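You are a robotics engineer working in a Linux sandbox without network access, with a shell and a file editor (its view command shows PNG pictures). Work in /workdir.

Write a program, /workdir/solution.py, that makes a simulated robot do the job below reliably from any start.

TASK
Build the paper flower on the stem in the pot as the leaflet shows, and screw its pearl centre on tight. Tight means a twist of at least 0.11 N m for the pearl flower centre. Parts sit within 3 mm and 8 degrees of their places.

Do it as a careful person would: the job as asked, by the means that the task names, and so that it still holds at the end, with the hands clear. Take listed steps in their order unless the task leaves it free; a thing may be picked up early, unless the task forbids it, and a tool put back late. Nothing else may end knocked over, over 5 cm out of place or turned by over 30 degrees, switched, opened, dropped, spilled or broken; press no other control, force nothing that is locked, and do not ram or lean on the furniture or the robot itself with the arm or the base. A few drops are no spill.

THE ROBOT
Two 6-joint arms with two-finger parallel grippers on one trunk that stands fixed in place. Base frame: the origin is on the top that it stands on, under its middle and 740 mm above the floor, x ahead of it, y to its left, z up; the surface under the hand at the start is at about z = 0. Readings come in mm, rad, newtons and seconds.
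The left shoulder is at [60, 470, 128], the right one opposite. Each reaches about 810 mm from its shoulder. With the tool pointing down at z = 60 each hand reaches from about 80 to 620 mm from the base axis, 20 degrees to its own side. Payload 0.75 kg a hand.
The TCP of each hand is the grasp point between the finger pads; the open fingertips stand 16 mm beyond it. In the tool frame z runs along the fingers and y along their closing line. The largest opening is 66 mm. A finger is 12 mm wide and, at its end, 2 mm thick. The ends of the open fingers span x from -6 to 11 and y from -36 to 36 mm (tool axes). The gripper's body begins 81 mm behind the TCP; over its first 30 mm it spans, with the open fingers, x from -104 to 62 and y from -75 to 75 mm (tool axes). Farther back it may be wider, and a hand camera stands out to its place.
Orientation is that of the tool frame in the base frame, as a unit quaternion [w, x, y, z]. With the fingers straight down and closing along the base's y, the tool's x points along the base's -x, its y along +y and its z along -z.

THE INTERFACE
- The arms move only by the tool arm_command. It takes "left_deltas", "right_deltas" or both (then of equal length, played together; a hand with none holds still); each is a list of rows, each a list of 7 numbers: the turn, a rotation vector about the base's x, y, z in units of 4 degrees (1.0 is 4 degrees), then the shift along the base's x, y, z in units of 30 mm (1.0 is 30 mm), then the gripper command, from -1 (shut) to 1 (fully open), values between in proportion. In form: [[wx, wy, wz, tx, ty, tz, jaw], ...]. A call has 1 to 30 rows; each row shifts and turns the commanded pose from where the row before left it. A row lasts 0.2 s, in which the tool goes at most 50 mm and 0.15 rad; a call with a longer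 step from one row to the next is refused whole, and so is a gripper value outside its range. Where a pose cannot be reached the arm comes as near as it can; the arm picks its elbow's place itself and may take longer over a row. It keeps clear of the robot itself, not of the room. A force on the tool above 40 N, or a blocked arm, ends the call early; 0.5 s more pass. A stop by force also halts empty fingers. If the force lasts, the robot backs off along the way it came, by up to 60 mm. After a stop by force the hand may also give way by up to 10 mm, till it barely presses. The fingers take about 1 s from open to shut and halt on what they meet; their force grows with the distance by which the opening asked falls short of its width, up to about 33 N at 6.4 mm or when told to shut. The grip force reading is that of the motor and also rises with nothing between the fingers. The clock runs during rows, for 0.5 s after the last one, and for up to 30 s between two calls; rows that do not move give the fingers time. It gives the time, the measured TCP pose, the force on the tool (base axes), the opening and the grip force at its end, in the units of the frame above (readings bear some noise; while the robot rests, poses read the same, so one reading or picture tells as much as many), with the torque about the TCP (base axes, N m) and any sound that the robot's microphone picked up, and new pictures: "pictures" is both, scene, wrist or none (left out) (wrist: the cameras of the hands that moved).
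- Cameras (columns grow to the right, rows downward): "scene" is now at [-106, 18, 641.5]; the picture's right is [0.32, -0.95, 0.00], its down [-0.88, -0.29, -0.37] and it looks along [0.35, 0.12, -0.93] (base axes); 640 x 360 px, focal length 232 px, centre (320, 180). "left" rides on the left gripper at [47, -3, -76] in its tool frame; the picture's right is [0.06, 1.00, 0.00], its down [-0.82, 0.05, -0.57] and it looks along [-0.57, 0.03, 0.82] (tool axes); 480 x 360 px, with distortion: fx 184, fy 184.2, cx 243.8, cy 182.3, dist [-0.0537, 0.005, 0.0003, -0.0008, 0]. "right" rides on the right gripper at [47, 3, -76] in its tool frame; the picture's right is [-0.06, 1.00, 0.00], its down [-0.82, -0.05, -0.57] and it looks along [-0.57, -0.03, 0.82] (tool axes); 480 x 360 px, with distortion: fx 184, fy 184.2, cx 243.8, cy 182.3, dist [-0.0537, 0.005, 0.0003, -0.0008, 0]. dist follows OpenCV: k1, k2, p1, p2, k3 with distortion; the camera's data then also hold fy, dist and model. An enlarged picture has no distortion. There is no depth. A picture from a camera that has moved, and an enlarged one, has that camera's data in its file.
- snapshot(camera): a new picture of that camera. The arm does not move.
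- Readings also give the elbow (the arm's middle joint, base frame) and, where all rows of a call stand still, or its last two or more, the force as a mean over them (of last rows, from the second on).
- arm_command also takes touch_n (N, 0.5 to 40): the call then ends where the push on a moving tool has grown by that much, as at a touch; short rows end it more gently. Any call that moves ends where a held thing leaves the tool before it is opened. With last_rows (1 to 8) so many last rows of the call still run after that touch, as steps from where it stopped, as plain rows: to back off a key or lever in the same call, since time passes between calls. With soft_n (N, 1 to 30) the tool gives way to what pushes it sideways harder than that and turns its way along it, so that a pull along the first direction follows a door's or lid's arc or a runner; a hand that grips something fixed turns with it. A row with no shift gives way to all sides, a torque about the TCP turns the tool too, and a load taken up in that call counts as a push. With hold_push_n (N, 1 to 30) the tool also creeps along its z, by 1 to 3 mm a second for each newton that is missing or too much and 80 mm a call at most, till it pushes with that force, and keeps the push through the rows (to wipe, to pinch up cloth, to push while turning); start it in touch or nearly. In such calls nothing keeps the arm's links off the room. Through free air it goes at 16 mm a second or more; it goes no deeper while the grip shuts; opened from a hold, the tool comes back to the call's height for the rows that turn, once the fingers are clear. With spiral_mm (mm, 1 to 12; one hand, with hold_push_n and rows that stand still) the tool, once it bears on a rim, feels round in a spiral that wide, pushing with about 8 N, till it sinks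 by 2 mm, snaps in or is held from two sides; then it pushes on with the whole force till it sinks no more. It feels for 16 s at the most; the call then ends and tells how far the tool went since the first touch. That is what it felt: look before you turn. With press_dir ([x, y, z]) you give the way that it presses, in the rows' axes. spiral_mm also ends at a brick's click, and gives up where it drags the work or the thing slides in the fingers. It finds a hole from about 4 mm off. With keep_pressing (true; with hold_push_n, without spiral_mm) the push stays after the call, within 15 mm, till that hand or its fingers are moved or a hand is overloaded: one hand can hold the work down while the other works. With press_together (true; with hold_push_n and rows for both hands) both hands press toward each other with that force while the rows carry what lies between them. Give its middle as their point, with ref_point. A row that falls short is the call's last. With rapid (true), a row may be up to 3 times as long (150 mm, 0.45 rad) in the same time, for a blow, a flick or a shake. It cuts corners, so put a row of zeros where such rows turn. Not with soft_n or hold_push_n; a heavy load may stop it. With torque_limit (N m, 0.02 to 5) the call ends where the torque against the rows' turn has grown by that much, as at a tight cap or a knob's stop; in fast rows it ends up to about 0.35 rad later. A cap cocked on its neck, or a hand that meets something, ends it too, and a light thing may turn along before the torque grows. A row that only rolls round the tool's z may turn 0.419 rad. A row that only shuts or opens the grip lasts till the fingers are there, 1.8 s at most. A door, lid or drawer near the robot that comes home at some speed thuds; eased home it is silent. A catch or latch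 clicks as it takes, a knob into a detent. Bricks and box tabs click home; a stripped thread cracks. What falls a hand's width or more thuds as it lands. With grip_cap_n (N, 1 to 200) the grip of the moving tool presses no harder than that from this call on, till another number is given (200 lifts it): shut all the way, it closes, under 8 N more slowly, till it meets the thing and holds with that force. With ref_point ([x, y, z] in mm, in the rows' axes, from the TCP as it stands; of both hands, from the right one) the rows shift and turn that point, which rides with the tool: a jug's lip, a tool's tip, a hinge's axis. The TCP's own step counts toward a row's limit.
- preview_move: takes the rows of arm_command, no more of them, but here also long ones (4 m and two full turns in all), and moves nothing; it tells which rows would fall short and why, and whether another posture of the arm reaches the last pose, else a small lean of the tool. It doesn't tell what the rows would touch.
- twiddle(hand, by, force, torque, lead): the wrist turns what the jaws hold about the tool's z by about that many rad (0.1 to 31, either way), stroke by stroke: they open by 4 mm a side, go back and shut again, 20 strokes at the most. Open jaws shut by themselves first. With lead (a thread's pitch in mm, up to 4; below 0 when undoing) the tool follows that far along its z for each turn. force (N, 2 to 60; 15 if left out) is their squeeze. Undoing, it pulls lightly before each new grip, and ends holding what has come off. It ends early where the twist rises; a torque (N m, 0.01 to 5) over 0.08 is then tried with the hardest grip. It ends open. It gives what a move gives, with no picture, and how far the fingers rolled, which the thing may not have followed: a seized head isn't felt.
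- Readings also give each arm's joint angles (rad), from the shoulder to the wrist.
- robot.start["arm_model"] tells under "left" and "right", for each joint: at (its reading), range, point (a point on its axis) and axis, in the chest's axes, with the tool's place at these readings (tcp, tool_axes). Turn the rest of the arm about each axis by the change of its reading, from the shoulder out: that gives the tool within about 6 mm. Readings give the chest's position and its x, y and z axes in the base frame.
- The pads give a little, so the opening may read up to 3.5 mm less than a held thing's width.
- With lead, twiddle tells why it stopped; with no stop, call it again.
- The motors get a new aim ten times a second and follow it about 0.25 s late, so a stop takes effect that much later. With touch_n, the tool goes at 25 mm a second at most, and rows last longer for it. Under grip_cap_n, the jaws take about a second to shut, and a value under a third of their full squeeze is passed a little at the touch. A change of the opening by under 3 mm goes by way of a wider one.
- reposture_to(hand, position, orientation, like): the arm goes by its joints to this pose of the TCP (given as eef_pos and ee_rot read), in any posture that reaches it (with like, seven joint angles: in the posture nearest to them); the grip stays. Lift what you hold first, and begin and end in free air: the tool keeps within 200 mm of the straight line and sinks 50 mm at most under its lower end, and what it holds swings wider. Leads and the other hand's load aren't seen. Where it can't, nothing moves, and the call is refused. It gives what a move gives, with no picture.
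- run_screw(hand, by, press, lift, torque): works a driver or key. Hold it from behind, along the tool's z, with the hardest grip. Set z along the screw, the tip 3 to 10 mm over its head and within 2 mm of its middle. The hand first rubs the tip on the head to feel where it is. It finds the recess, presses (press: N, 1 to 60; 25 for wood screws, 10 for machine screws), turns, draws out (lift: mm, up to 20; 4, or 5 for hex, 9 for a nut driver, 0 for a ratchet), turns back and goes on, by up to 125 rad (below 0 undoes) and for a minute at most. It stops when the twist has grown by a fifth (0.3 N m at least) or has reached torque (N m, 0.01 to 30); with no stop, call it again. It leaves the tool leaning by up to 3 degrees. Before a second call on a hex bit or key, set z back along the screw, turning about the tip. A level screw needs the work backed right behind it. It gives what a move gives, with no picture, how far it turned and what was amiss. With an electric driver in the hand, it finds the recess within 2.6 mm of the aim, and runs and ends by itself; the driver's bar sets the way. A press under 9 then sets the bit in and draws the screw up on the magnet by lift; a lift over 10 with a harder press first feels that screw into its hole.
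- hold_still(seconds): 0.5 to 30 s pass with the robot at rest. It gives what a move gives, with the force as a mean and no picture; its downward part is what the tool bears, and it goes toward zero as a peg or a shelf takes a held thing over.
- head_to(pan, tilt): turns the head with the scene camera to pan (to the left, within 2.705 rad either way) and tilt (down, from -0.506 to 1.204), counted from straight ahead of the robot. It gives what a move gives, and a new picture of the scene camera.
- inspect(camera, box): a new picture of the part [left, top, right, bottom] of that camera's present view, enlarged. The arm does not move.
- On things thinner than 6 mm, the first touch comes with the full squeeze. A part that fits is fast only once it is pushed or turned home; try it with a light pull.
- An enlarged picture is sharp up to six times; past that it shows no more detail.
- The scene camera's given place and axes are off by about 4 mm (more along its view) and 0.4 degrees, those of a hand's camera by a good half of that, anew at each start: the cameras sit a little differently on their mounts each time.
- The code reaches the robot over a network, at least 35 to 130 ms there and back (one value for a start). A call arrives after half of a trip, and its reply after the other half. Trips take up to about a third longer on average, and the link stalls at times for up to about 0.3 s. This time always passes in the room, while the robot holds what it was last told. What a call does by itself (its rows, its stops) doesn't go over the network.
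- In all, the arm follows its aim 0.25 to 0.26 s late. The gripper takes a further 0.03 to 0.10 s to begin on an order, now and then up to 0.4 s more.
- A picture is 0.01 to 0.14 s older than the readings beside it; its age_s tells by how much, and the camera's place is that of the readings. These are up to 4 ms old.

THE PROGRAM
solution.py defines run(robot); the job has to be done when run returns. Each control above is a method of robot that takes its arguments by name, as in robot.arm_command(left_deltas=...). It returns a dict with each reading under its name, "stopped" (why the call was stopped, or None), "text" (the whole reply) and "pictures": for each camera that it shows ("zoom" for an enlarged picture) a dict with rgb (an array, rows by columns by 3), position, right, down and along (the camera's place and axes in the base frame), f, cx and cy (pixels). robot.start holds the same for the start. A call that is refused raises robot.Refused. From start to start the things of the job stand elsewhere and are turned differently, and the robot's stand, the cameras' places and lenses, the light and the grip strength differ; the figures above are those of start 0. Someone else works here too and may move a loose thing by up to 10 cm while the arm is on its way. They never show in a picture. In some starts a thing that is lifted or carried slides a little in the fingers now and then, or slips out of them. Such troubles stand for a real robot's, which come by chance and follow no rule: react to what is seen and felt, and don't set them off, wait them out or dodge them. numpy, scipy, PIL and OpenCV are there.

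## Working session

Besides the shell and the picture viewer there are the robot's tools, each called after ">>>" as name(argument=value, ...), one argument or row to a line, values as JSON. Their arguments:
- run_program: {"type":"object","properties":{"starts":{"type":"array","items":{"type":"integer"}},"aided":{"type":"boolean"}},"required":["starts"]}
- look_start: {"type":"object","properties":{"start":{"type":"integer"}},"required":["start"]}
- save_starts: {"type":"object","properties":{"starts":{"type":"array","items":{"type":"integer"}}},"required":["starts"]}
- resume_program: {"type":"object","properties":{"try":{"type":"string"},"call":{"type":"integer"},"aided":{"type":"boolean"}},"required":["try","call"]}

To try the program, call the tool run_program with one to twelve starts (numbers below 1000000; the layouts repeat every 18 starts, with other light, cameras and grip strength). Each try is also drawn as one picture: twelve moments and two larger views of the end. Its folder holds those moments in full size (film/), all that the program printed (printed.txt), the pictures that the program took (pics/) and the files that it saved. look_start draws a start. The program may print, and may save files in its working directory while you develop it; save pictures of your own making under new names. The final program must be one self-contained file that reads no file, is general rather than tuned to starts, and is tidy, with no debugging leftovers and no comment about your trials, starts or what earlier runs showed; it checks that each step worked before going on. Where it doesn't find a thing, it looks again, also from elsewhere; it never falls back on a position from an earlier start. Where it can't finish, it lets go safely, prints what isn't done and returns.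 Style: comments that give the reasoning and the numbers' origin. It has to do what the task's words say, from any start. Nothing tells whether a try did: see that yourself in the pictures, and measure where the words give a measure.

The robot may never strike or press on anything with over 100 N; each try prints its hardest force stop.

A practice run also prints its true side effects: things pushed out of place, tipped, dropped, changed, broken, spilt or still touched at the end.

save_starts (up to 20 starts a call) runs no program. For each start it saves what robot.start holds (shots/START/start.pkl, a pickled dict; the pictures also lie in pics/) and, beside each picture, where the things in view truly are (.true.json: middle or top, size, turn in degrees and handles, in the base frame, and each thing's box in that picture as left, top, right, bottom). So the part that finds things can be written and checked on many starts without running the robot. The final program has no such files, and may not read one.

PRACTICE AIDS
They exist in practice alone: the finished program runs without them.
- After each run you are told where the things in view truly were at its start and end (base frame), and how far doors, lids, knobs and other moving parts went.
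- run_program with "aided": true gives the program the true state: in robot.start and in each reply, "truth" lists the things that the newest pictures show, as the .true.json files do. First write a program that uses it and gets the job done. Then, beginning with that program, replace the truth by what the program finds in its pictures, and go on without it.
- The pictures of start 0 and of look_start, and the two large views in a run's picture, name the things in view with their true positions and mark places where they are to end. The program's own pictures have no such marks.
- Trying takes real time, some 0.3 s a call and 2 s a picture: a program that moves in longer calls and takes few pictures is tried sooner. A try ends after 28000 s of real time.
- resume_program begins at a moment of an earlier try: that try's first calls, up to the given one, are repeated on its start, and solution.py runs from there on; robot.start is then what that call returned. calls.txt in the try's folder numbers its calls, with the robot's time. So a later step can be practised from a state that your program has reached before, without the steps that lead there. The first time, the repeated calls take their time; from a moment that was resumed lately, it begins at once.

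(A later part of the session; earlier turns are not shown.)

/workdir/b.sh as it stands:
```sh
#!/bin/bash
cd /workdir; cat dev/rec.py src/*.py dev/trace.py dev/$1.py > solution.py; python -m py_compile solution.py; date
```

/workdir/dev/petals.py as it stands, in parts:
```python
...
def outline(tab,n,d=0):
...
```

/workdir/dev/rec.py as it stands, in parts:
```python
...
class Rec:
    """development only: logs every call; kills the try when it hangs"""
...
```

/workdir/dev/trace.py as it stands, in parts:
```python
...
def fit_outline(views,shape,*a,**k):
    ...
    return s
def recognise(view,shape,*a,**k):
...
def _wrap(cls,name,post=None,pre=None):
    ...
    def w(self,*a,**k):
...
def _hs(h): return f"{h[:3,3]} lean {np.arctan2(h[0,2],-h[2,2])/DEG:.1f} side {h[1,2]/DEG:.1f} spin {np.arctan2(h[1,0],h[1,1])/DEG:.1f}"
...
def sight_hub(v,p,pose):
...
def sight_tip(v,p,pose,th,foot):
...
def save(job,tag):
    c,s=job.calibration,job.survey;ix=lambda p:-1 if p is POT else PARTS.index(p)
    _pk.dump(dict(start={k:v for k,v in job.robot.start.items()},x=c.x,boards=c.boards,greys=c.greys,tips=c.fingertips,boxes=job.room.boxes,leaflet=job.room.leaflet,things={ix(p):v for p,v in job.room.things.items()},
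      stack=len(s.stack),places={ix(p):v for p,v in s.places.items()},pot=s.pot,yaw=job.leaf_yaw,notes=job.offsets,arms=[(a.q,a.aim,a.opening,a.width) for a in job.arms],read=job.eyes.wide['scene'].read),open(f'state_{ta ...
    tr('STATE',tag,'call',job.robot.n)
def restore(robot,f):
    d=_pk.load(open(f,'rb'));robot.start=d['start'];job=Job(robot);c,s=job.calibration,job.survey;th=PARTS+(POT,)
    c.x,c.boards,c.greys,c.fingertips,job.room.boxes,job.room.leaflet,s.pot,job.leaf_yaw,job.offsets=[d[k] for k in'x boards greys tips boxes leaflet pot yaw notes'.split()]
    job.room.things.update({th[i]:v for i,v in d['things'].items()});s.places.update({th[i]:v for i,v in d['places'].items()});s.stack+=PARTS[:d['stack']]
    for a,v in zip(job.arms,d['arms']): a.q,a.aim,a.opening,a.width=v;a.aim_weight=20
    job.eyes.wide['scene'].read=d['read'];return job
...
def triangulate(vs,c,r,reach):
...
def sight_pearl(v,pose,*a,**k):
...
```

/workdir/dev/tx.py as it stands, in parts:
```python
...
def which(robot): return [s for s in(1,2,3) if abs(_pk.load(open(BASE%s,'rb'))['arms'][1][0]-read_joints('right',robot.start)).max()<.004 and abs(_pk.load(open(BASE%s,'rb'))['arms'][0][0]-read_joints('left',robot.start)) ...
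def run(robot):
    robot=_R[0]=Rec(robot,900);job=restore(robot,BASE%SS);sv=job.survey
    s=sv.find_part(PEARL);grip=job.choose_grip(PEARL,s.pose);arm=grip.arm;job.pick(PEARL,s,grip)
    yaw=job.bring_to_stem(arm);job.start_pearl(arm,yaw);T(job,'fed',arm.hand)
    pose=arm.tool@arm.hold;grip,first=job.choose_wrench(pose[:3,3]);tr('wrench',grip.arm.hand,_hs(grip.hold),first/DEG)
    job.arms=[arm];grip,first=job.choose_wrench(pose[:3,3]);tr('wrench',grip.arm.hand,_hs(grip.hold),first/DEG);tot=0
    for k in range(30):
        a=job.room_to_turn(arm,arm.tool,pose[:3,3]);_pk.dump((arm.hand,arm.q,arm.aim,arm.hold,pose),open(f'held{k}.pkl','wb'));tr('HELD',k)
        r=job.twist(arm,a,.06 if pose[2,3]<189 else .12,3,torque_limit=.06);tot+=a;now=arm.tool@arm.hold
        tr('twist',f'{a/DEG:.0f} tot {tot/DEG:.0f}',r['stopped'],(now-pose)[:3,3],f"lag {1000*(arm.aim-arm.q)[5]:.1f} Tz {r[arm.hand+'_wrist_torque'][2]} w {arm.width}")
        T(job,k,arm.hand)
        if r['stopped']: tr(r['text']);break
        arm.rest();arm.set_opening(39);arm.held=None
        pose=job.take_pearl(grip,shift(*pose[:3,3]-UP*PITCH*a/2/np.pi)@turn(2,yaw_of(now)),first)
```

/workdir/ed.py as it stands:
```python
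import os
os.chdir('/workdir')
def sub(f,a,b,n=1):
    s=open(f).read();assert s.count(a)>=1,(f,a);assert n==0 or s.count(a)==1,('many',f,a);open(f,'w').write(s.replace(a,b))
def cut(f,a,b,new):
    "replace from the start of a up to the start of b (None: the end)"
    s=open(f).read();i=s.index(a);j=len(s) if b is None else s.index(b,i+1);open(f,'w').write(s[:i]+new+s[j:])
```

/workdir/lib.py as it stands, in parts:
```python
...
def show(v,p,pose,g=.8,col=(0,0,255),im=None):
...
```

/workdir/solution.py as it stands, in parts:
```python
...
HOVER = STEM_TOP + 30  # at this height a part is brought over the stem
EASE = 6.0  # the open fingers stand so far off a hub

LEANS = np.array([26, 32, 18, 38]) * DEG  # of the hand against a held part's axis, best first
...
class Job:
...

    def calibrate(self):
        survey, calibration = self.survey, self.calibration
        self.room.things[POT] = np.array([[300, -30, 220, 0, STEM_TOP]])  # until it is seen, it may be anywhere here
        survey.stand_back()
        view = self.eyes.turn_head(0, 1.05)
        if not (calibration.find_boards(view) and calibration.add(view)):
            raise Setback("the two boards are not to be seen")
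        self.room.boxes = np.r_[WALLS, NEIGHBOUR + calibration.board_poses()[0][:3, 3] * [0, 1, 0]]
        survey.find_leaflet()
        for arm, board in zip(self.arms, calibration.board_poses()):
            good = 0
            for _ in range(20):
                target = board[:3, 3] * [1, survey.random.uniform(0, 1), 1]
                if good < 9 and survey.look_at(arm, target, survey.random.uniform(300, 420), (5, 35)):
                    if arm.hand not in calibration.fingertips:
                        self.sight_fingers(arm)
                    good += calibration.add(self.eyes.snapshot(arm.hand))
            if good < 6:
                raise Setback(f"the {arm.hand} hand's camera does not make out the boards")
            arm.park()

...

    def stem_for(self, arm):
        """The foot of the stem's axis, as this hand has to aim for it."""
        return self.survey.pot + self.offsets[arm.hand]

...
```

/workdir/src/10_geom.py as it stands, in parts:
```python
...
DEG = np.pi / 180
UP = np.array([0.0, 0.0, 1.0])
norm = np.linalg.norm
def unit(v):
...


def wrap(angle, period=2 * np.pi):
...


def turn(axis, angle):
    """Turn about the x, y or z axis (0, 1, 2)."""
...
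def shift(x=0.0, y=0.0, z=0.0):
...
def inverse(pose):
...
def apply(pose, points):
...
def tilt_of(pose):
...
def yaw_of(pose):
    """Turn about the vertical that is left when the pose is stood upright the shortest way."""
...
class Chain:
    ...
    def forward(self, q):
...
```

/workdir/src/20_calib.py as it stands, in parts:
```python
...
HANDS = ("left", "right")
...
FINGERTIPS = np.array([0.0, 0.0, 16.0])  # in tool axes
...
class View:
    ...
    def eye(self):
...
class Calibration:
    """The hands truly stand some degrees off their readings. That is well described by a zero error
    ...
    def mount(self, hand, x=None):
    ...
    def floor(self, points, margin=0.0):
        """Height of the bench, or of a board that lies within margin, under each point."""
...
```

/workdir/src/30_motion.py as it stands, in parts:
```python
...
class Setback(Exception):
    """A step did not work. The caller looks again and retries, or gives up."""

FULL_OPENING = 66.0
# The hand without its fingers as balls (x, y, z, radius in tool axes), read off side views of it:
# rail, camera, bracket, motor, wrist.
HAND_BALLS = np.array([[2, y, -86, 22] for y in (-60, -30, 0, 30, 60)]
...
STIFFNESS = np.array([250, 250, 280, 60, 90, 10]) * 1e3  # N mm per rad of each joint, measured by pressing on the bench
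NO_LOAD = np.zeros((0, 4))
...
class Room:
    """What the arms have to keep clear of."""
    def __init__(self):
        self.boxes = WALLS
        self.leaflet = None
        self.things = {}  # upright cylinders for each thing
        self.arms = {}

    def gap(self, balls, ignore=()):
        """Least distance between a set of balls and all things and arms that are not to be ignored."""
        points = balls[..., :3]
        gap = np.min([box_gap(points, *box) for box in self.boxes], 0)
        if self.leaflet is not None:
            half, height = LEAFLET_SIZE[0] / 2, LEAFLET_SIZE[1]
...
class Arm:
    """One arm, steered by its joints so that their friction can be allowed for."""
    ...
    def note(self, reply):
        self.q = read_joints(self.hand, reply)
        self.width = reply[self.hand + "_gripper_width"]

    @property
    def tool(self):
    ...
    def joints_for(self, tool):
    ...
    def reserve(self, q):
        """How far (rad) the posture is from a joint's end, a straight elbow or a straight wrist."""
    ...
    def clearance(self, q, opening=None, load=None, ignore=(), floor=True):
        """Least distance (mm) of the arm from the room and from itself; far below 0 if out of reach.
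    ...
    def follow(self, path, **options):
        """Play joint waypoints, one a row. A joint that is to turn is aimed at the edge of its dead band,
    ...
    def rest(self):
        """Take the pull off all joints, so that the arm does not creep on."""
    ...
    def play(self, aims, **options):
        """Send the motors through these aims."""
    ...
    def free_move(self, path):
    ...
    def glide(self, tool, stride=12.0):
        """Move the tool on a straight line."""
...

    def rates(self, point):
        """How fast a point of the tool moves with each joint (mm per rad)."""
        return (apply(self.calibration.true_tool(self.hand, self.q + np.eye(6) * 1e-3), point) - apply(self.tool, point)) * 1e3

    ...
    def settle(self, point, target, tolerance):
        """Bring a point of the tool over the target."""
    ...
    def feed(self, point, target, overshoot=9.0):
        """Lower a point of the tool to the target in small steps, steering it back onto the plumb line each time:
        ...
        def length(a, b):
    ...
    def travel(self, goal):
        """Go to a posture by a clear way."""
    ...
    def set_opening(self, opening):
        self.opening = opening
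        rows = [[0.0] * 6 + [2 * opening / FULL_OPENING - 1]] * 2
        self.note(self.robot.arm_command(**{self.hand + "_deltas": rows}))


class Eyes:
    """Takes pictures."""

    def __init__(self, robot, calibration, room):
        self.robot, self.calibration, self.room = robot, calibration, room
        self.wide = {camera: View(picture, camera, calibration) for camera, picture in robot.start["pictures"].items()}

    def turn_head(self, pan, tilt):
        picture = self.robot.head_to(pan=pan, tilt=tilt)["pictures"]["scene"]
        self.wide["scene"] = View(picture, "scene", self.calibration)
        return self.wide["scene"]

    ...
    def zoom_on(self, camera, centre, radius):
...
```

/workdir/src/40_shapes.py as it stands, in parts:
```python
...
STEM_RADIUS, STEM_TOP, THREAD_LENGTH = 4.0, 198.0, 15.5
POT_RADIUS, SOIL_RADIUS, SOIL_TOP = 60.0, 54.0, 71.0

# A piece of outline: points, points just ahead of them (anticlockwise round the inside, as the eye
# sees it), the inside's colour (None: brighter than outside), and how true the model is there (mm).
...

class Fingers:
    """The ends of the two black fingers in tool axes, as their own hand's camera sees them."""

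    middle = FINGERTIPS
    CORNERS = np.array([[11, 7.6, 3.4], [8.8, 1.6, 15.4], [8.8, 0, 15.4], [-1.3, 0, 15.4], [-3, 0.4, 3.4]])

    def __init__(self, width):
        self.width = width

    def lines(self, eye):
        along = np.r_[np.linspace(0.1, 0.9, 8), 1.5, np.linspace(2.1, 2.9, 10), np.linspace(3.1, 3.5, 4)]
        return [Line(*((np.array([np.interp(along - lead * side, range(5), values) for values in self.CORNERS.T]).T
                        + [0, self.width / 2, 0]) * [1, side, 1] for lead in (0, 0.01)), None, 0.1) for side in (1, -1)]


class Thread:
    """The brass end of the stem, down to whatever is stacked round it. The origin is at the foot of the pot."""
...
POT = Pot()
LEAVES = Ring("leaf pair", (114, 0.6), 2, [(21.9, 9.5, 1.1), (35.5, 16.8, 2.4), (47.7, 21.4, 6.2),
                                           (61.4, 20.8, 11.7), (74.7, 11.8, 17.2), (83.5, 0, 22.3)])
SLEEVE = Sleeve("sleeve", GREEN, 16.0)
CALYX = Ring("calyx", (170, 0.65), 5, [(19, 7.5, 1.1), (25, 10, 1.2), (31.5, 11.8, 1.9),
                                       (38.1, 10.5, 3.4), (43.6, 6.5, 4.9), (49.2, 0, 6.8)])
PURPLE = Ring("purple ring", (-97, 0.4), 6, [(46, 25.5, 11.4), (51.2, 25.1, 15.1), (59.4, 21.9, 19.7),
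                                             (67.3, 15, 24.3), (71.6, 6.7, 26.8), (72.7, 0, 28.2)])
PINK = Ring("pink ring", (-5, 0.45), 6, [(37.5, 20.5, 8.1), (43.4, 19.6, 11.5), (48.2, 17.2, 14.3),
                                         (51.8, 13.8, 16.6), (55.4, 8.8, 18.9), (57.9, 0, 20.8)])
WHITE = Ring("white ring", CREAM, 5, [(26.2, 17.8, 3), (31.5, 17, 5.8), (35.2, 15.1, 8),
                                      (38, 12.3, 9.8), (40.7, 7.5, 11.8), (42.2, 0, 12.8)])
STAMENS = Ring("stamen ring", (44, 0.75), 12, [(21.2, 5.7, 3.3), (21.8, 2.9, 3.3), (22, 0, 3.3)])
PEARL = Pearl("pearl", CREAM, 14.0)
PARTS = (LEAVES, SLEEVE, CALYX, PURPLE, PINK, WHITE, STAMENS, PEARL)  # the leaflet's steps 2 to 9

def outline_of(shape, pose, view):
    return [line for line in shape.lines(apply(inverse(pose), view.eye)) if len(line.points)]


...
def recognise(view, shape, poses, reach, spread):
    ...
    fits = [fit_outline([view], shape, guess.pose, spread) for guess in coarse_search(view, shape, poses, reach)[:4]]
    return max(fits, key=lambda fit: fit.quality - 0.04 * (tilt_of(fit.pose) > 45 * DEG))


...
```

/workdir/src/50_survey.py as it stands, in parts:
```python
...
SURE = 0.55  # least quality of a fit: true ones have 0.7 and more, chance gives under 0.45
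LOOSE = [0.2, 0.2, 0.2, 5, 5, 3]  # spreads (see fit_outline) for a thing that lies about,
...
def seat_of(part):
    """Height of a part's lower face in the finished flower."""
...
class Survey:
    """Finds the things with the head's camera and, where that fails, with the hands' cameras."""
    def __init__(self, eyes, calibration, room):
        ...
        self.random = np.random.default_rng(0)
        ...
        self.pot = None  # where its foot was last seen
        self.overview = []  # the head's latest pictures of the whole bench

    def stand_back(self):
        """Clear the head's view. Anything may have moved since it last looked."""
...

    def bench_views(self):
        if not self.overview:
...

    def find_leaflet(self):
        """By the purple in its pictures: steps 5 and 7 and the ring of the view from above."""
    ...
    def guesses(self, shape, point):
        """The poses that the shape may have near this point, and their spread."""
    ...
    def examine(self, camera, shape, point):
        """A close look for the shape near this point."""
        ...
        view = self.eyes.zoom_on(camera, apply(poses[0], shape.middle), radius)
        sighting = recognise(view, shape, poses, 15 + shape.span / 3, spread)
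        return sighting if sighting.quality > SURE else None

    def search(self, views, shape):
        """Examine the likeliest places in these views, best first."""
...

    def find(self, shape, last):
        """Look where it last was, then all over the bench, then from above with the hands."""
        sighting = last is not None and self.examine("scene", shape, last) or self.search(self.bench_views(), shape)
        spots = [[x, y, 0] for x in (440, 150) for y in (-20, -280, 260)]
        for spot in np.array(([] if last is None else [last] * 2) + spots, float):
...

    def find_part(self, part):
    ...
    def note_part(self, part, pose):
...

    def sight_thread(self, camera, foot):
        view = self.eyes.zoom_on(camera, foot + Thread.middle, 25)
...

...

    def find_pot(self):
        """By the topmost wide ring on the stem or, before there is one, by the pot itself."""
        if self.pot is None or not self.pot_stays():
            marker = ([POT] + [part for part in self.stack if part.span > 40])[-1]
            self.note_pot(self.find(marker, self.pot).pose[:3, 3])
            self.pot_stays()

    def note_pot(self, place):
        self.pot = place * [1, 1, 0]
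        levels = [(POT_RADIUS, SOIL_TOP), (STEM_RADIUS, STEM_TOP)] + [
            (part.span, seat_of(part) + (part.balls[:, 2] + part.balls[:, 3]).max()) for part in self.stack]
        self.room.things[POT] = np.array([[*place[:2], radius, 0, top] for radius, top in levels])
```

```bash
cd /workdir && cp -r src dev/src_028 && cat > src/60_job.py <<'E'


# ------------------------------------------------------------------------------------------------
# Taking parts up and setting them down
# ------------------------------------------------------------------------------------------------

PINCH = np.array([2.5, 0, 16])  # the point of the fingers' ends through which a held part's axis runs
HEADINGS = np.arange(60) * 6 * DEG  # 6 degrees divide the symmetry of every part
EASE = 6.0  # the open fingers stand so far off a hub
NO_WAY = -999.0  # the merit of a posture that will not do

Grip = namedtuple("Grip", "arm hold")  # hold: the part's pose in tool axes


def hold_of(part, lean, spin):
    """The part's pose in the hand. With a lean of 29 degrees the hand's camera looks down its hole."""
    low_corner = 28.0 if part is SLEEVE else 3.0  # the petals spring from the lowest 2 mm of a hub
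    pinch = PINCH if lean else FINGERTIPS  # held straight, the part lies on the axis of the last joint
    return shift(*pinch) @ turn(1, np.pi - lean) @ turn(2, spin) @ shift(z=-low_corner - 4.5 * abs(np.sin(lean)))


def best_of(choices, trouble):
    """Of tuples that begin with a merit, the rest of the best."""
    merit, *choice = max(choices, key=lambda choice: choice[0])
    if merit < NO_WAY / 2:
        raise Setback(trouble)
    return choice


def merits(arm, tools, part, ignore):
    """Millimetres of clearance up to 25, and up to 10 more for room in the joints; under 4 mm will not do."""
    q = arm.joints_for(tools)
    gap = arm.clearance(q, 2 * (part.radius + EASE), NO_LOAD, (*HANDS, *ignore), floor=False)
    return np.where(gap > 4, np.minimum(gap, 25) + 25 * np.minimum(arm.reserve(q), 0.4) - abs(q[..., 5]) / 2, NO_WAY)


class Handling:
    def __init__(self, robot):
        self.calibration, self.room = Calibration(robot.start), Room()
        self.arms = [Arm(robot, hand, self.calibration, self.room) for hand in HANDS]
        self.eyes = Eyes(robot, self.calibration, self.room)
        self.survey = Survey(self.eyes, self.calibration, self.room)

    def bench_merits(self, arm, part, tools):
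        """How well the hand can come down to these poses, with both fingertips level and above the bench."""
        merit = np.min([merits(arm, shift(z=z) @ tools, part, (part,)) for z in (0, 30, 70)], 0)
        corners = apply(tools, list(itertools.product((-2, 9), np.array([-1, 1]) * (part.radius + EASE), [16])))
        lowest = (corners[..., 2] - self.calibration.floor(corners, 1.0)).min(-1)
        return merit + 5 * np.minimum(lowest, 0) - 20 * abs(tools[..., 2, 1])

    def reach(self, part, pose, grip, views=()):
        """Bring the open fingers round the part, and give its pose. There are two looks on the way down,
        at the angle of the grasp, so that what errors are left cancel."""
        arm, hold = grip
        arm.opening = FULL_OPENING
        arm.travel(arm.joints_for(shift(z=70 if part not in self.survey.stack else 45) @ pose @ inverse(hold)))
        for height, radius in ((22, part.span + 20), (0, 30)):
            view = self.eyes.zoom_on(arm.hand, apply(pose, part.middle), radius)
            views = (view, *views)
            if part is PEARL and tilt_of(pose) < FALLEN:
                near = fit = sight_pearl(view, pose, 12)
            else:
                near = recognise(view, part, [pose], 12, [0.03, 0.03, 0.1, 3, 3, 3])
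                fit = fit_outline(views, part, near.pose, LOOSE)
            if near.quality < SURE or fit.quality < SURE:
                raise Setback(f"the {part.name} is not where it was")
            pose = fit.pose
            arm.opening = 2 * (part.radius + EASE + height / 2)
            arm.glide(shift(z=height) @ pose @ inverse(hold), 4 + height / 3)
        return pose

    def grasp(self, part, pose, grip):
        arm, hold = grip
        target = apply(pose @ inverse(hold), PINCH)
        arm.feed(PINCH, target + UP / 2, 4)
        arm.settle(PINCH, target, 0.4 if part in self.survey.stack else 1.0)  # on the stem it cannot give way
        hold = inverse(arm.tool) @ pose
        hold[1, 3] -= apply(hold, part.middle)[1]  # the fingers centre it
        arm.held, arm.hold = part, hold
        arm.set_opening(0)
        arm.check_grip()

    def pick(self, part, sighting, grip):
        self.grasp(part, self.reach(part, sighting.pose, grip, [sighting.view]), grip)
        del self.room.things[part]
        grip.arm.rise(HOVER)
        grip.arm.check_grip()

    def free_spots(self, arm, part, hold):
        """Upright poses on even ground, clear of all things and in the head's sight, with their merits."""
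        spots = np.array(list(itertools.product(range(130, 500, 40), np.arange(0, 400, 40) * arm.side, [0.0])))
        spots[:, 2] = self.calibration.floor(spots, 20)
        sight_lines = spots[:, None] + unit(self.eyes.wide["scene"].eye - spots)[:, None] * np.arange(0, 300, 30)[:, None]
        clear = self.room.gap(np.insert(sight_lines, 3, part.span, -1), (part, *HANDS)) > 20
        poses = shift(*spots[clear & (spots[:, 2] == self.calibration.floor(spots, -20))].T)
        poses = (poses[:, None] @ turn(2, HEADINGS[::5])).reshape(-1, 4, 4)
        return zip(self.bench_merits(arm, part, poses @ inverse(hold)) - norm(poses[:, :2, 3] - [300, 150 * arm.side], axis=1) / 100, poses)

    def put_down(self, arm):
        part = arm.held
        pose, = best_of(self.free_spots(arm, part, arm.hold), f"there is no room to put the {part.name} down")
        tool = pose @ inverse(arm.hold)
        arm.travel(arm.joints_for(shift(z=50) @ tool))
        arm.glide(shift(z=10) @ tool, 6)
        arm.feed(PINCH, apply(tool, PINCH) - UP, 3)
        arm.release()
        self.survey.note_part(part, pose)
        arm.rise(120)

    def stand_up(self, part, sighting):
        """A part that lies on its side is taken with the hand leaning halfway, and set down on its end."""
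        poses = [sighting.pose] + [sighting.pose @ shift(z=part.height) @ turn(0, np.pi)] * (part is SLEEVE)
        choices = []
        for arm, lean in itertools.product(self.arms, np.array([-60, -45, -30, 35, 48]) * DEG):
            holds = shift(z=-5) @ hold_of(part, lean, HEADINGS)  # the fingertips pass below its middle
            setting = max(merit for merit, _ in self.free_spots(arm, part, holds[0]))
            for pose in poses:
                merit = self.bench_merits(arm, part, pose @ inverse(holds))
                choices.append((merit.max() + setting, Grip(arm, holds[merit.argmax()]), pose))
        grip, pose = best_of(choices, f"no hand can stand the {part.name} up")
        self.pick(part, sighting._replace(pose=pose), grip)
        self.put_down(grip.arm)

    def sight_held(self, arm):
        """The part's pose in the hand as it is now: it may have slid."""
        arm.rest()
        arm.check_grip()
        part, pose = arm.held, arm.tool @ arm.hold
        view = self.eyes.zoom_on(arm.hand, apply(pose, UP * part.height), part.radius + (8 if part is PEARL else 5))
        hub = sight_pearl(view, pose, 8) if part is PEARL else sight_hub(view, part, pose)
        if hub.quality < 0.45:
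            raise Setback(f"the {part.name} has shifted in the fingers")
        arm.hold = inverse(arm.tool) @ hub.pose
        return hub


# ------------------------------------------------------------------------------------------------
# Putting parts on the stem
# ------------------------------------------------------------------------------------------------

# Turn of each ring's first petal from the first leaf, as the leaflet's steps and its view from above show.
TURNS = {CALYX: 59 * DEG, PURPLE: 30 * DEG, PINK: 0.0, WHITE: 0.0}
LEANS = np.array([26, 32, 18, 38]) * DEG  # of the hand against a held part's axis, best first
PEARL_LEANS = np.array([0, -10, -18, -26, -34, -42]) * DEG  # the farther the pot, the more the hand has to lean


class Threading(Handling):
    def __init__(self, robot):
        super().__init__(robot)
        self.offsets = {hand: np.zeros(3) for hand in HANDS}  # where each hand saw the stem, less where the head did

    def stem_for(self, arm):
        """The foot of the stem's axis, as this hand has to aim for it."""
        return self.survey.pot + self.offsets[arm.hand]

    def yaws_for(self, part):
        if part in TURNS:
            return self.survey.leaf_yaw + TURNS[part] + np.arange(part.fold) * 2 * np.pi / part.fold
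        return HEADINGS[::2]

    def tool_for(self, arm, yaw, z):
        """The tool's pose with its part on the stem's axis."""
        return shift(*self.stem_for(arm) + UP * z) @ turn(2, yaw) @ inverse(arm.hold)

    def stem_merits(self, arm, part, holds):
        """For each hold and each yaw that the leaflet allows, how well the arm can thread the part."""
        tools = shift(*self.stem_for(arm)) @ turn(2, self.yaws_for(part)) @ inverse(holds)[..., None, :, :]
        return np.minimum(*(merits(arm, shift(z=z) @ tools, part, (POT, part)) for z in (HOVER, seat_of(part) + 10)))

    def choose_grip(self, part, pose):
        choices = []
        leans, spins = (PEARL_LEANS, HEADINGS[::5]) if part is PEARL else (LEANS, HEADINGS)
        for arm, lean in itertools.product(self.arms, leans):
            holds = hold_of(part, lean, spins)
            merit = np.minimum(self.bench_merits(arm, part, pose @ inverse(holds)), self.stem_merits(arm, part, holds).max(1))
            choices.append((merit.max() - 25 * abs(lean - leans[0]), Grip(arm, holds[merit.argmax()])))
        return best_of(choices, f"no hand can take the {part.name} to the stem")[0]

    def fetch(self, part):
        """The arm that holds the part, picking it up if need be."""
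        for arm in self.arms:
            if arm.held is part:
                return arm
        sighting = self.survey.find_part(part)
        if tilt_of(sighting.pose) > FALLEN:
            self.stand_up(part, sighting)
            self.survey.stand_back()
            sighting = self.survey.find_part(part)
        if tilt_of(sighting.pose) > FALLEN:
            raise Setback(f"the {part.name} does not stand upright")
        grip = self.choose_grip(part, sighting.pose)
        self.pick(part, sighting, grip)
        return grip.arm

    def bring_to_stem(self, arm):
        yaw, = best_of(zip(self.stem_merits(arm, arm.held, arm.hold), self.yaws_for(arm.held)),
                       f"the {arm.hand} hand does not reach the stem with this hold")
        arm.travel(arm.joints_for(self.tool_for(arm, yaw, HOVER)))
        arm.check_grip()
        return yaw

    def thread_on(self, arm, yaw):
        """Aim through the hole at the stem's end, and feed the part onto it."""
        part = arm.held
        self.sight_held(arm)
        for _ in range(4):
            arm.glide(self.tool_for(arm, yaw, STEM_TOP + 8), 4)
            for tolerance in (1.0, 0.6):
                hub = self.sight_held(arm)
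                foot = sight_tip(hub.view, part, hub.pose, self.survey.thread, self.stem_for(arm))
                if foot is None:
                    raise Setback(f"the stem does not show through the {part.name}")
                self.offsets[arm.hand][:2] = (foot - self.survey.pot)[:2]
                arm.settle(arm.hold[:3, 3], foot, tolerance)
            if arm.feed(arm.hold[:3, 3], foot + UP * (STEM_TOP - 9)):
                return
        raise Setback(f"the {part.name} does not go onto the stem")

    def let_down(self, arm, yaw):
        """Lead the part down to its seat, or as far as the stem's end stays clear of the hand's camera."""
        lowest = STEM_TOP + 15 - norm(arm.hold[:3, 3] - self.calibration.mount(arm.hand)[:3, 3])
        arm.glide(self.tool_for(arm, yaw, max(seat_of(arm.held) + 2, lowest)), 6)
        arm.release()
        arm.glide(self.tool_for(arm, yaw, HOVER))

    def misturn(self, part, pose):
        return wrap(yaw_of(pose) - self.yaws_for(part)[0], 2 * np.pi / part.fold)

    def align(self, part, pose):
        """Take the topmost ring again, and turn it as the leaflet shows."""
        yaw, holds = yaw_of(pose) - self.misturn(part, pose), hold_of(part, LEANS[0], HEADINGS)
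        tools = np.array([pose, pose @ turn(2, yaw - yaw_of(pose))])[:, None] @ inverse(holds)
        grip, = best_of([(merit, Grip(arm, hold)) for arm in self.arms for merit, hold in zip(
            np.min([merits(arm, shift(z=z) @ tools, part, (POT,)) for z in (0, HOVER - seat_of(part))], (0, 1)), holds)],
            f"no hand can turn the {part.name}")
        pose = self.reach(part, pose, grip)
        self.offsets[grip.arm.hand][:2] = (pose[:3, 3] - self.survey.pot)[:2]
        self.grasp(part, upright(part, pose), grip)
        self.let_down(grip.arm, yaw)

    def sight_stem_end(self, arm, yaw):
        """The pearl has no hole to look through, so the hand looks past it on either side."""
        foot, views = self.stem_for(arm), []
        over = arm.joints_for(self.tool_for(arm, yaw, HOVER))
        for swing in (-0.05, 0.05):  # only the turret moves, so the two places are known well
            arm.free_move([over + np.eye(6)[0] * swing])
            arm.rest()
            views.append(self.eyes.zoom_on(arm.hand, foot + Thread.middle, 18))
        hub = triangulate(views, foot + UP * seat_of(PEARL), STAMENS.radius, 8)
        tip = triangulate(views, hub.pose[:3, 3] + UP * (STEM_TOP - seat_of(PEARL)), 3.1, 2)
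        if hub.quality < 0.35 or tip.quality < SURE:
            raise Setback("the stem's end is not where it was")
        self.offsets[arm.hand] = tip.pose[:3, 3] - UP * STEM_TOP - self.survey.pot

    def start_pearl(self, arm, yaw):
        """In its hole, the stem's end goes 4 mm deep before the thread begins."""
        for _ in range(4):
            self.sight_stem_end(arm, yaw)
            self.sight_held(arm)
            arm.glide(self.tool_for(arm, yaw, STEM_TOP + 20))
            arm.glide(self.tool_for(arm, yaw, STEM_TOP + 7), 4)
            arm.settle(arm.hold[:3, 3], self.stem_for(arm), 0.5)
            arm.feed(arm.hold[:3, 3], self.stem_for(arm) + UP * (STEM_TOP - 7), 6)
            if (arm.tool @ arm.hold)[2, 3] - self.stem_for(arm)[2] < STEM_TOP - 2.2:
                return
            arm.glide(self.tool_for(arm, yaw, HOVER))
        raise Setback("the pearl does not go onto the stem")
E
cat > src/70_screw.py <<'E'


# ------------------------------------------------------------------------------------------------
# Screwing the pearl on
# ------------------------------------------------------------------------------------------------

PITCH = 1.25  # of an M8 thread

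# A way to turn: the step between two readings, the press (N) and the twist (N m) at which it ends.
# The twist grows by 0.01 N m a degree once the pearl is seated. The pot alone would spin from 0.1 N m on;
# pressed down with 12 N it holds 0.3. Midway between that and the 0.11 asked for lies 0.2.
Stroke = namedtuple("Stroke", "step press twist")
RUN_DOWN = Stroke(12 * DEG, 3.0, 0.07)
TIGHTEN = Stroke(3 * DEG, 12.0, 0.2)


def arc(arm, tool, centre, angles):
    """Postures in which the tool is turned clockwise by these angles about the plumb line through centre."""
    return arm.joints_for(shift(*centre) @ turn(2, -angles) @ shift(*-centre) @ tool)


def room_to_turn(arm, tool, centre, sense=1):
    angles = np.arange(120) * 3 * DEG
    q = arc(arm, tool, centre, sense * angles)
    free = (arm.clearance(q, 2 * (PEARL.radius + EASE), NO_LOAD, (POT, *HANDS)) > 10) & (arm.reserve(q) > 0.04)
    free[1:] &= abs(np.diff(q, axis=0)).max(1) < 1
    return angles[max(free.argmin() - 1, 0)]


class Screwing(Threading):
    def __init__(self, robot):
        super().__init__(robot)
        self.frictions = {hand: [0.045] for hand in HANDS}  # torques (N m) of the last joint while the pearl ran free

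    def choose_wrench(self, centre):
        """The grip that allows the longest strokes, the yaw at which they begin, and their length."""
        choices = []
        for arm, lean in itertools.product(self.arms, PEARL_LEANS):
            hold, (x, y, _) = hold_of(PEARL, lean, 0), centre - arm.chain.shoulder
            tool = shift(*centre) @ turn(2, np.arctan2(y, x)) @ inverse(hold)
            back, ahead = (room_to_turn(arm, tool, centre, sense) for sense in (-1, 1))
            merit = back + ahead - 3 * abs(lean) + min(merits(arm, shift(z=45) @ tool, PEARL, (POT,)), 0)
            choices.append((merit, Grip(arm, hold), np.arctan2(y, x), np.arctan2(y, x) + back))
        return best_of(choices, "no hand can turn the pearl")

    def turn_back(self, grip, pose, first_yaw):
        """Swing the open hand back round the pearl, to face two of its flats. Gives the pearl's pose."""
        arm, hold = grip
        for _ in range(3):
            centre, yaw = pose[:3, 3], first_yaw - (first_yaw - yaw_of(pose)) % (30 * DEG)
            way = (yaw - yaw_of(arm.tool @ hold) + 20 * DEG) % (2 * np.pi) - 20 * DEG
            if abs(way) < 5 * DEG and norm(apply(arm.tool, hold[:3, 3]) - centre) < 2.5:
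                break
            tool = shift(*centre) @ turn(2, yaw) @ inverse(hold)
            arm.free_move(arc(arm, tool, centre, np.linspace(way, 0, int(abs(way) / 0.12) + 3)[1:]))
            arm.rest()
            sighting = sight_pearl(self.eyes.zoom_on(arm.hand, centre + UP * 12, 24), pose, 9)
            if sighting.quality < SURE:
                raise Setback("the pearl is not where it was")
            pose = upright(PEARL, sighting.pose)
        return pose @ turn(2, yaw_of(arm.tool @ hold) - yaw_of(pose))

    def twist_felt(self, arm, count):
        """The twist on the pearl, by the last joint's torque beyond its friction. A reading scatters by 0.02 N m."""
        torques = [arm.roll_torque]
        for _ in range(count - 1):
            arm.play([arm.aim])
            torques.append(arm.roll_torque)
        return (np.mean(torques) - np.median(self.frictions[arm.hand])) / abs(arm.hold[2, 2])

    def stroke(self, arm, way):
        """Turn the held pearl clockwise, bearing down on it, as far as the arm has room or until
        the twist is reached. Tells whether it was."""
        point, tool = arm.hold[:3, 3], arm.tool
        angles = np.arange(0, room_to_turn(arm, tool, apply(tool, point)), 3 * DEG)
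        if norm(point[:2]) < 1.5 and tilt_of(tool) > 176 * DEG:  # the last joint alone does it
            path = arm.q + np.outer(angles, np.eye(6)[5]) * arm.chain.sense
        else:
            path = arc(arm, tool, apply(tool, point), angles)
        for steps in np.array_split(path, int(angles[-1] / way.step) + 1 if len(path) else 1):
            if arm.follow(steps - arm.rates(point)[:, 2] * way.press / STIFFNESS)["stopped"]:
                raise Setback("the hand was stopped while it turned the pearl")
            arm.check_grip()
            if self.twist_felt(arm, 1) > way.twist - 0.03 and self.twist_felt(arm, 5) > way.twist:
                return True
            if way is RUN_DOWN:
                self.frictions[arm.hand].append(arm.roll_torque)
        return False

    def screw_on(self):
        centre = self.survey.pot + UP * (seat_of(PEARL) + 5)
        grip, yaw, first_yaw = self.choose_wrench(centre)
        arm, way = grip.arm, RUN_DOWN
        pose = upright(PEARL, self.reach(PEARL, shift(*centre + self.offsets[arm.hand]) @ turn(2, yaw), grip))
        for _ in range(50):
            pose = self.turn_back(grip, pose, first_yaw)
            self.grasp(PEARL, pose, grip)
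            stopped = self.stroke(arm, way)
            turned = (yaw_of(pose) - yaw_of(arm.tool @ arm.hold) + 0.1) % (2 * np.pi) - 0.1
            pose = pose @ turn(2, -turned) @ shift(z=-PITCH * turned / (2 * np.pi))
            arm.rest()
            arm.release()
            if stopped and way is TIGHTEN:
                return
            way = TIGHTEN if stopped else RUN_DOWN
        raise Setback("the pearl does not get tight")
E
cat > src/80_job.py <<'E'


# ------------------------------------------------------------------------------------------------
# The job
# ------------------------------------------------------------------------------------------------

class Job(Screwing):
    def __init__(self, robot):
        super().__init__(robot)
        self.troubles = (Setback, robot.Refused)

    def put_on(self, part):
        """One step of the leaflet. It can be begun again from wherever a setback has left it."""
        survey = self.survey
        if part not in survey.stack:
            arm = self.fetch(part)
            yaw = self.bring_to_stem(arm)
            if part is PEARL:
                self.start_pearl(arm, yaw)
                survey.stack.append(part)
                self.stroke(arm, RUN_DOWN)  # the thread takes hold before the fingers let go
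            else:
                self.thread_on(arm, yaw)
                survey.stack.append(part)
                self.let_down(arm, yaw)
        for _ in range(3):
            self.withdraw()
            pose = survey.check_stack()
            if part not in TURNS or abs(self.misturn(part, pose)) < 3 * DEG:
                break
            self.align(part, pose)

    def withdraw(self):
        """Let go of all but a part that is being carried, and clear the head's view."""
        for arm in self.arms:
            if arm.held and (arm.held in self.survey.stack or not arm.grips):
                arm.rest()
                arm.release()
            arm.rise(STEM_TOP + 70)
        self.survey.stand_back()

    def persist(self, step, *arguments):
        """After a setback, look at everything anew and try again; every second time with a fresh grip."""
        for attempt in range(6):
            try:
                if attempt:
                    self.withdraw()
                    if self.survey.pot is not None:
                        self.survey.take_stock()
                for arm in self.arms:
                    if arm.held and attempt % 2 == 0:
                        self.put_down(arm)
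                        self.survey.stand_back()
                return step(*arguments)
            except self.troubles as trouble:
                print(f"Setback: {trouble}.")
        raise Setback("six attempts have failed")

    def build(self):
        self.persist(self.survey.calibrate)
        self.persist(self.survey.take_stock)
        for part in PARTS:
            self.persist(self.put_on, part)
        self.persist(self.screw_on)
        self.persist(self.withdraw)


def run(robot):
    job = Job(robot)
    try:
        job.build()
    except Setback as trouble:
        print(trouble)
E
cat > /tmp/e.py <<'E'
from ed import *
f='src/30_motion.py'
sub(f,'''        self.width = reply[self.hand + "_gripper_width"]
''','''        self.width = reply[self.hand + "_gripper_width"]
        self.roll_torque = -self.chain.forward(self.q)[:3, 2] @ reply[self.hand + "_wrist_torque"]  # of the last joint
''')
sub(f,'''    def rates(self, point):''','''    def rise(self, height):
        """Take the tool straight up to that height, or as far as it reaches and stays clear."""
        path = self.joints_for(shift(z=np.arange(0, max(height - self.tool[2, 3], 1), 12.0)) @ self.tool)
        gaps = self.clearance(path, ignore=[POT] if norm(self.tool[:2, 3] - self.room.stem) < 40 else [], floor=False)
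        path = path[np.logical_and.accumulate(gaps >= min(gaps[0] - 4, 4))][1:]
        if len(path) and gaps[0] > -900:
            self.free_move(path)

    def rates(self, point):''')
sub(f,'''        self.note(self.robot.arm_command(**{self.hand + "_deltas": rows}))
''','''        self.note(self.robot.arm_command(**{self.hand + "_deltas": rows}))

    def release(self):
        self.set_opening(2 * (self.held.radius + EASE))
        self.held = None

    @property
    def grips(self):
        return -4.5 < self.width - 2 * self.held.radius < 2.5  # the pads give by up to 3.5 mm

    def check_grip(self):
        if not self.grips:
            raise Setback(f"the {self.held.name} is not in the fingers")
''')
sub(f,'''FULL_OPENING = 66.0
''','''FULL_OPENING = 66.0
EASE = 6.0  # the open fingers stand so far off a hub
''')
sub('src/60_job.py','''EASE = 6.0  # the open fingers stand so far off a hub
''','''HOVER = STEM_TOP + 30  # parts are carried at this height, above all that can be moved
''')
sub(f,'''        self.arms = {}

''','''        self.arms = {}

    @property
    def stem(self):
        return self.things[POT][0, :2]

''')
f='src/40_shapes.py'
sub(f,'''class Fingers:''','''class Covered:
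    """A ring whose hub is hidden by what sits on it."""

    def __init__(self, ring):
        self.ring, self.middle, self.cell = ring, ring.middle, ring.cell

    def lines(self, eye):
        return self.ring.lines(eye)[-1:]


class Fingers:''')
sub(f,"0.04 * (tilt_of(fit.pose) > 45 * DEG)","0.04 * (tilt_of(fit.pose) > FALLEN)")
sub(f,'''POT_RADIUS, SOIL_RADIUS, SOIL_TOP = 60.0, 54.0, 71.0
''','''POT_RADIUS, SOIL_RADIUS, SOIL_TOP = 60.0, 54.0, 71.0
FALLEN = 45 * DEG  # a part that tilts by more lies on its side or on its head
''')
sub(f,'''def outline_of(''','''def upright(part, pose):
    """The same pose without the tilt that a part on the stem cannot have; its upper face is what was seen best."""
    return shift(*apply(pose, UP * part.height) - UP * part.height) @ turn(2, yaw_of(pose))


def outline_of(''')
f='src/50_survey.py'
old=open('dev/src_028/60_job.py').read();cal=old[old.index('    def calibrate'):old.index('    def stem_for')]
cal=cal.replace("survey, calibration = self.survey, self.calibration","calibration = self.calibration").replace("survey.","self.").replace("zip(self.arms,","zip(self.room.arms.values(),")
sub(f,"    def bench_views(self):",cal+"    def bench_views(self):")
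sub(f,'''        self.overview = []  # the head's latest''','''        self.leaf_yaw = None  # the way the first leaf points
        self.overview = []  # the head's latest''')
sub(f,"sighting = recognise(view, shape, poses, 15","sighting = recognise(view, Covered(shape) if shape in self.stack[:-1] else shape, poses, 15")
cut(f,"    def sight_thread","    def note_pot",'''    def find_pot(self):
        """By the topmost ring of petals or, before there is one, by its gravel. While the brass end
        of the stem stands out from what is round it, that tells the place best."""
        marker = self.stack[:6][-1] if CALYX in self.stack else POT
        sighting = self.find(marker, self.pot)
        self.note_pot(sighting.pose[:3, 3])
        if STAMENS not in self.stack:
            view = self.eyes.zoom_on("scene", self.pot + Thread.middle, 25)
            end = recognise(view, self.thread, [shift(*self.pot)], 9, [1e-4] * 3 + [2, 2, 0.01])
            if end.quality > SURE:
                self.note_pot(end.pose[:3, 3])
        if self.stack:
            self.sight_leaves()
        return sighting

    def sight_leaves(self):
        """The petals hide up to half of their outline."""
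        view = self.eyes.zoom_on("scene", self.pot + UP * (SOIL_TOP + 10), LEAVES.span + 10)
        leaves = recognise(view, Covered(LEAVES), self.guesses(LEAVES, self.pot)[0], 4, [1e-4, 1e-4, 0.2, 0.5, 0.5, 0.01])
        if self.leaf_yaw is None:
            self.leaf_yaw = yaw_of(leaves.pose)
        if leaves.quality > 0.3:
            self.leaf_yaw += wrap(yaw_of(leaves.pose) - self.leaf_yaw, np.pi)

    def check_stack(self):
        """The pose of the part that was put on last. If it is not in its place, it counts as loose again."""
        part = self.stack[-1]
        try:
            sighting = self.find_pot()
            if part in (LEAVES, STAMENS, SLEEVE, PEARL):
                sighting = self.examine("scene", part, self.pot) or sighting
        except Setback:
            self.stack.pop()
            raise
        return sighting.pose

    def take_stock(self):
        """Where everything is now, for keeping clear of it. What the head misses is sought when its turn comes."""
        self.stand_back()
        self.find_leaflet()
        self.find_pot()
        for part in PARTS[len(self.stack):]:
            if all(arm.held is not part for arm in self.room.arms.values()):
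                sighting = self.glance(part, self.places.get(part))
                if sighting:
                    self.note_part(part, sighting.pose)

''')
sub(f,'''    def find(self, shape, last):
        """Look where it last was, then all over the bench, then from above with the hands."""
        sighting = last is not None and self.examine("scene", shape, last) or self.search(self.bench_views(), shape)
''','''    def glance(self, shape, last):
        """The head looks where the thing last was, then all over the bench."""
        return last is not None and self.examine("scene", shape, last) or self.search(self.bench_views(), shape)

    def find(self, shape, last):
        """If the head does not see the thing, the hands look for it from above."""
        sighting = self.glance(shape, last)
''')
f='dev/trace.py'
sub(f,"yaw=job.leaf_yaw","yaw=s.leaf_yaw");sub(f,"s.pot,job.leaf_yaw","s.pot,s.leaf_yaw");sub(f,"job.robot","_R[0]",0)
open(f,'a').write('''
_TW=[]
_tf=Job.twist_felt
def _tfw(s,arm,n):
    v=_tf(s,arm,n);_TW.append(('%.0f' if n==1 else '(%.0f)')%(100*v));_CP.append((arm.tool@arm.hold)[:3,3]);return v
Job.twist_felt=_tfw;_CP=[]
def _pre(s,arm,w,*a): _TW.clear();_CP[:]=[(arm.tool@arm.hold)[:3,3]];_pre.y=yaw_of(arm.tool@arm.hold)
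_pre.tot=0
def _post(s,r,arm,w,*a):
    d=((_pre.y-yaw_of(arm.tool@arm.hold))/DEG+10)%360-10;_pre.tot+=d;c=np.array(_CP)-_CP[0]
    return f"{arm.hand} p{w.press} {r} {d:.0f} tot {_pre.tot:.0f} lo{c.min(0)} hi{c.max(0)} fr {np.median(s.frictions[arm.hand]):.3f} w{arm.width} "+' '.join(_TW)
_wrap(Job,'stroke',_post,_pre)
_wrap(Job,'choose_wrench',lambda s,r,c,*a:f"{r[0].arm.hand} {_hs(r[0].hold)} back {(r[2]-r[1])/DEG:.0f}")
def _truth(): return '; '.join(f"{t['name'].split()[0][:4]}{t['centre'][:2] if t['name'][:2] in('we','pe') else ''} z{t['foot_top_z'][0]:.0f} y{t['yaw']:.0f} t{t['tilt']}" for t in _LT if t['name'].split()[0] in('pearl','weighted','small','pink','large'))
_LT=[];_zm=Eyes.zoom
def _zoom(s,*a): v=_zm(s,*a);_LT[:]=_R[0].last.get('truth',[]);return v
Eyes.zoom=_zoom
_wrap(Job,'turn_back',lambda s,r,*a:_truth())
_po=Job.persist
def _pers(s,step,*a):
    if step.__name__ in('put_on','screw_on'): save(s,len(s.survey.stack))
    return _po(s,step,*a)
Job.persist=_pers
_run=run
''')
open('dev/full.py','w').write('''def run(robot):
    robot=_R[0]=Rec(robot,4000);_run(robot)
''')
open('dev/res.py','w').write('''def run(robot):
    robot=_R[0]=Rec(robot,2500);job=restore(robot,STATE)
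    job.survey.calibrate=lambda:0;job.survey.take_stock()
    for part in PARTS[len(job.survey.stack):UPTO]: job.persist(job.put_on,part)
    if UPTO>8: job.persist(job.screw_on);job.persist(job.withdraw)
''')
open('r.sh','w').write('''#!/bin/bash
# r.sh run state upto: build a resumed try
cd /workdir; (echo "STATE='/workdir/runs/$1/state_$2.pkl';UPTO=${3:-9}"; cat dev/${4:-res}.py) > dev/tx.py; ./b.sh tx; grep "STATE $2" runs/$1/trace.txt
''')
E
./py /tmp/e.py; chmod +x r.sh; ./r.sh 016_start2 7
```

```text
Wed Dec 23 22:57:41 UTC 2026
[336 0s] STATE 7 call 336
```

>>> resume_program(
  try="016_start2",
  call=336,
  aided=true,
)

```text
start 2: the program crashed; ended at 1008 s after 420 calls; force stops 0; side effects: none; picture: runs/029_start2/film.png
truly, at the start (base frame, mm): weighted flower pot middle [399.0, 8.0, 99.0], turned 118.0 degrees; green paper leaf pair middle [454.0, -237.0, 18.0], turned 77.0 degrees; green stem sleeve middle [227.0, 21.0, 23.0], turned -33.0 degrees; teal paper calyx middle [105.0, -141.0, 6.0], turned 180.0 degrees; large purple petal ring middle [471.0, 305.0, 21.0], turned -97.0 degrees; pink petal ring middle [272.0, 341.0, 18.0], turned -93.0 degrees; small white petal ring middle [280.0, -341.0, 13.0], turned -137.0 degrees; yellow stamen ring middle [348.0, 207.0, 12.0], turned -1.0 degrees; pearl flower centre middle [169.0, 5.0, 12.0], turned -75.0 degrees; petal board middle [348.0, 263.0, 3.0], turned -89.0 degrees; leaf board middle [343.0, -235.0, 3.0], turned -90.0 degrees; flower leaflet middle [623.0, -74.0, 133.0], turned -93.0 degrees
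truly, at the end (base frame, mm): weighted flower pot middle [306.0, -5.0, 99.0], turned -12.0 degrees; green paper leaf pair middle [306.0, -5.0, 82.0], turned 101.0 degrees; green stem sleeve middle [306.0, -5.0, 104.0], turned -96.0 degrees; teal paper calyx middle [309.0, -8.0, 133.0], turned -48.0 degrees; large purple petal ring middle [306.0, -5.0, 154.0], turned 70.0 degrees; pink petal ring middle [306.0, -5.0, 162.0], turned -105.0 degrees; small white petal ring middle [307.0, -2.0, 170.0], turned 75.0 degrees; yellow stamen ring middle [306.0, -4.0, 181.0], turned -8.0 degrees; pearl flower centre middle [306.0, -5.0, 205.0], turned 142.0 degrees; orange t-shirt middle [297.0, 537.0, 40.0], its own corners (two of the hem, then the upper outer ends) [[378.0, 556.0, 11.0], [298.0, 570.0, 6.0], [224.0, 604.0, 6.0], [329.0, 459.0, 11.0]], the middle of its top edge [217.0, 499.0, 16.0], 19% lying open; t-shirt tray middle [383.0, 543.0, 23.0], turned -90.0 degrees; leaf board middle [343.0, -235.0, 3.0], turned -90.0 degrees; blue t-shirt middle [467.0, 549.0, 34.0], its own corners (two of the hem, then the upper outer ends) [[514.0, 572.0, 6.0], [501.0, 512.0, 5.0], [480.0, 470.0, 5.0], [436.0, 579.0, 5.0]], the middle of its top edge [480.0, 493.0, 33.0], 19% lying open; flower leaflet middle [623.0, -74.0, 133.0], turned -93.0 degrees; petal board middle [348.0, 263.0, 3.0], turned -89.0 degrees
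Setback: the pearl is not where it was.
Setback: the pearl is not in the fingers.
Setback: the pearl is not in the fingers.
Setback: the pearl is not where it was.
Setback: the pearl is not in the fingers.
Setback: the pearl is not in the fingers.
Setback: the pearl is not in the fingers.
Traceback (most recent call last):
  File "solution.py", line 2034, in run
    if UPTO>8: job.persist(job.screw_on);job.persist(job.withdraw)
               ~~~~~~~~~~~^^^^^^^^^^^^^^
  File "solution.py", line 2026, in _pers
    return _po(s,step,*a)
  File "solution.py", line 1906, in persist
    raise Setback("six attempts have failed")
<run_path>.Setback: six attempts have failed
```

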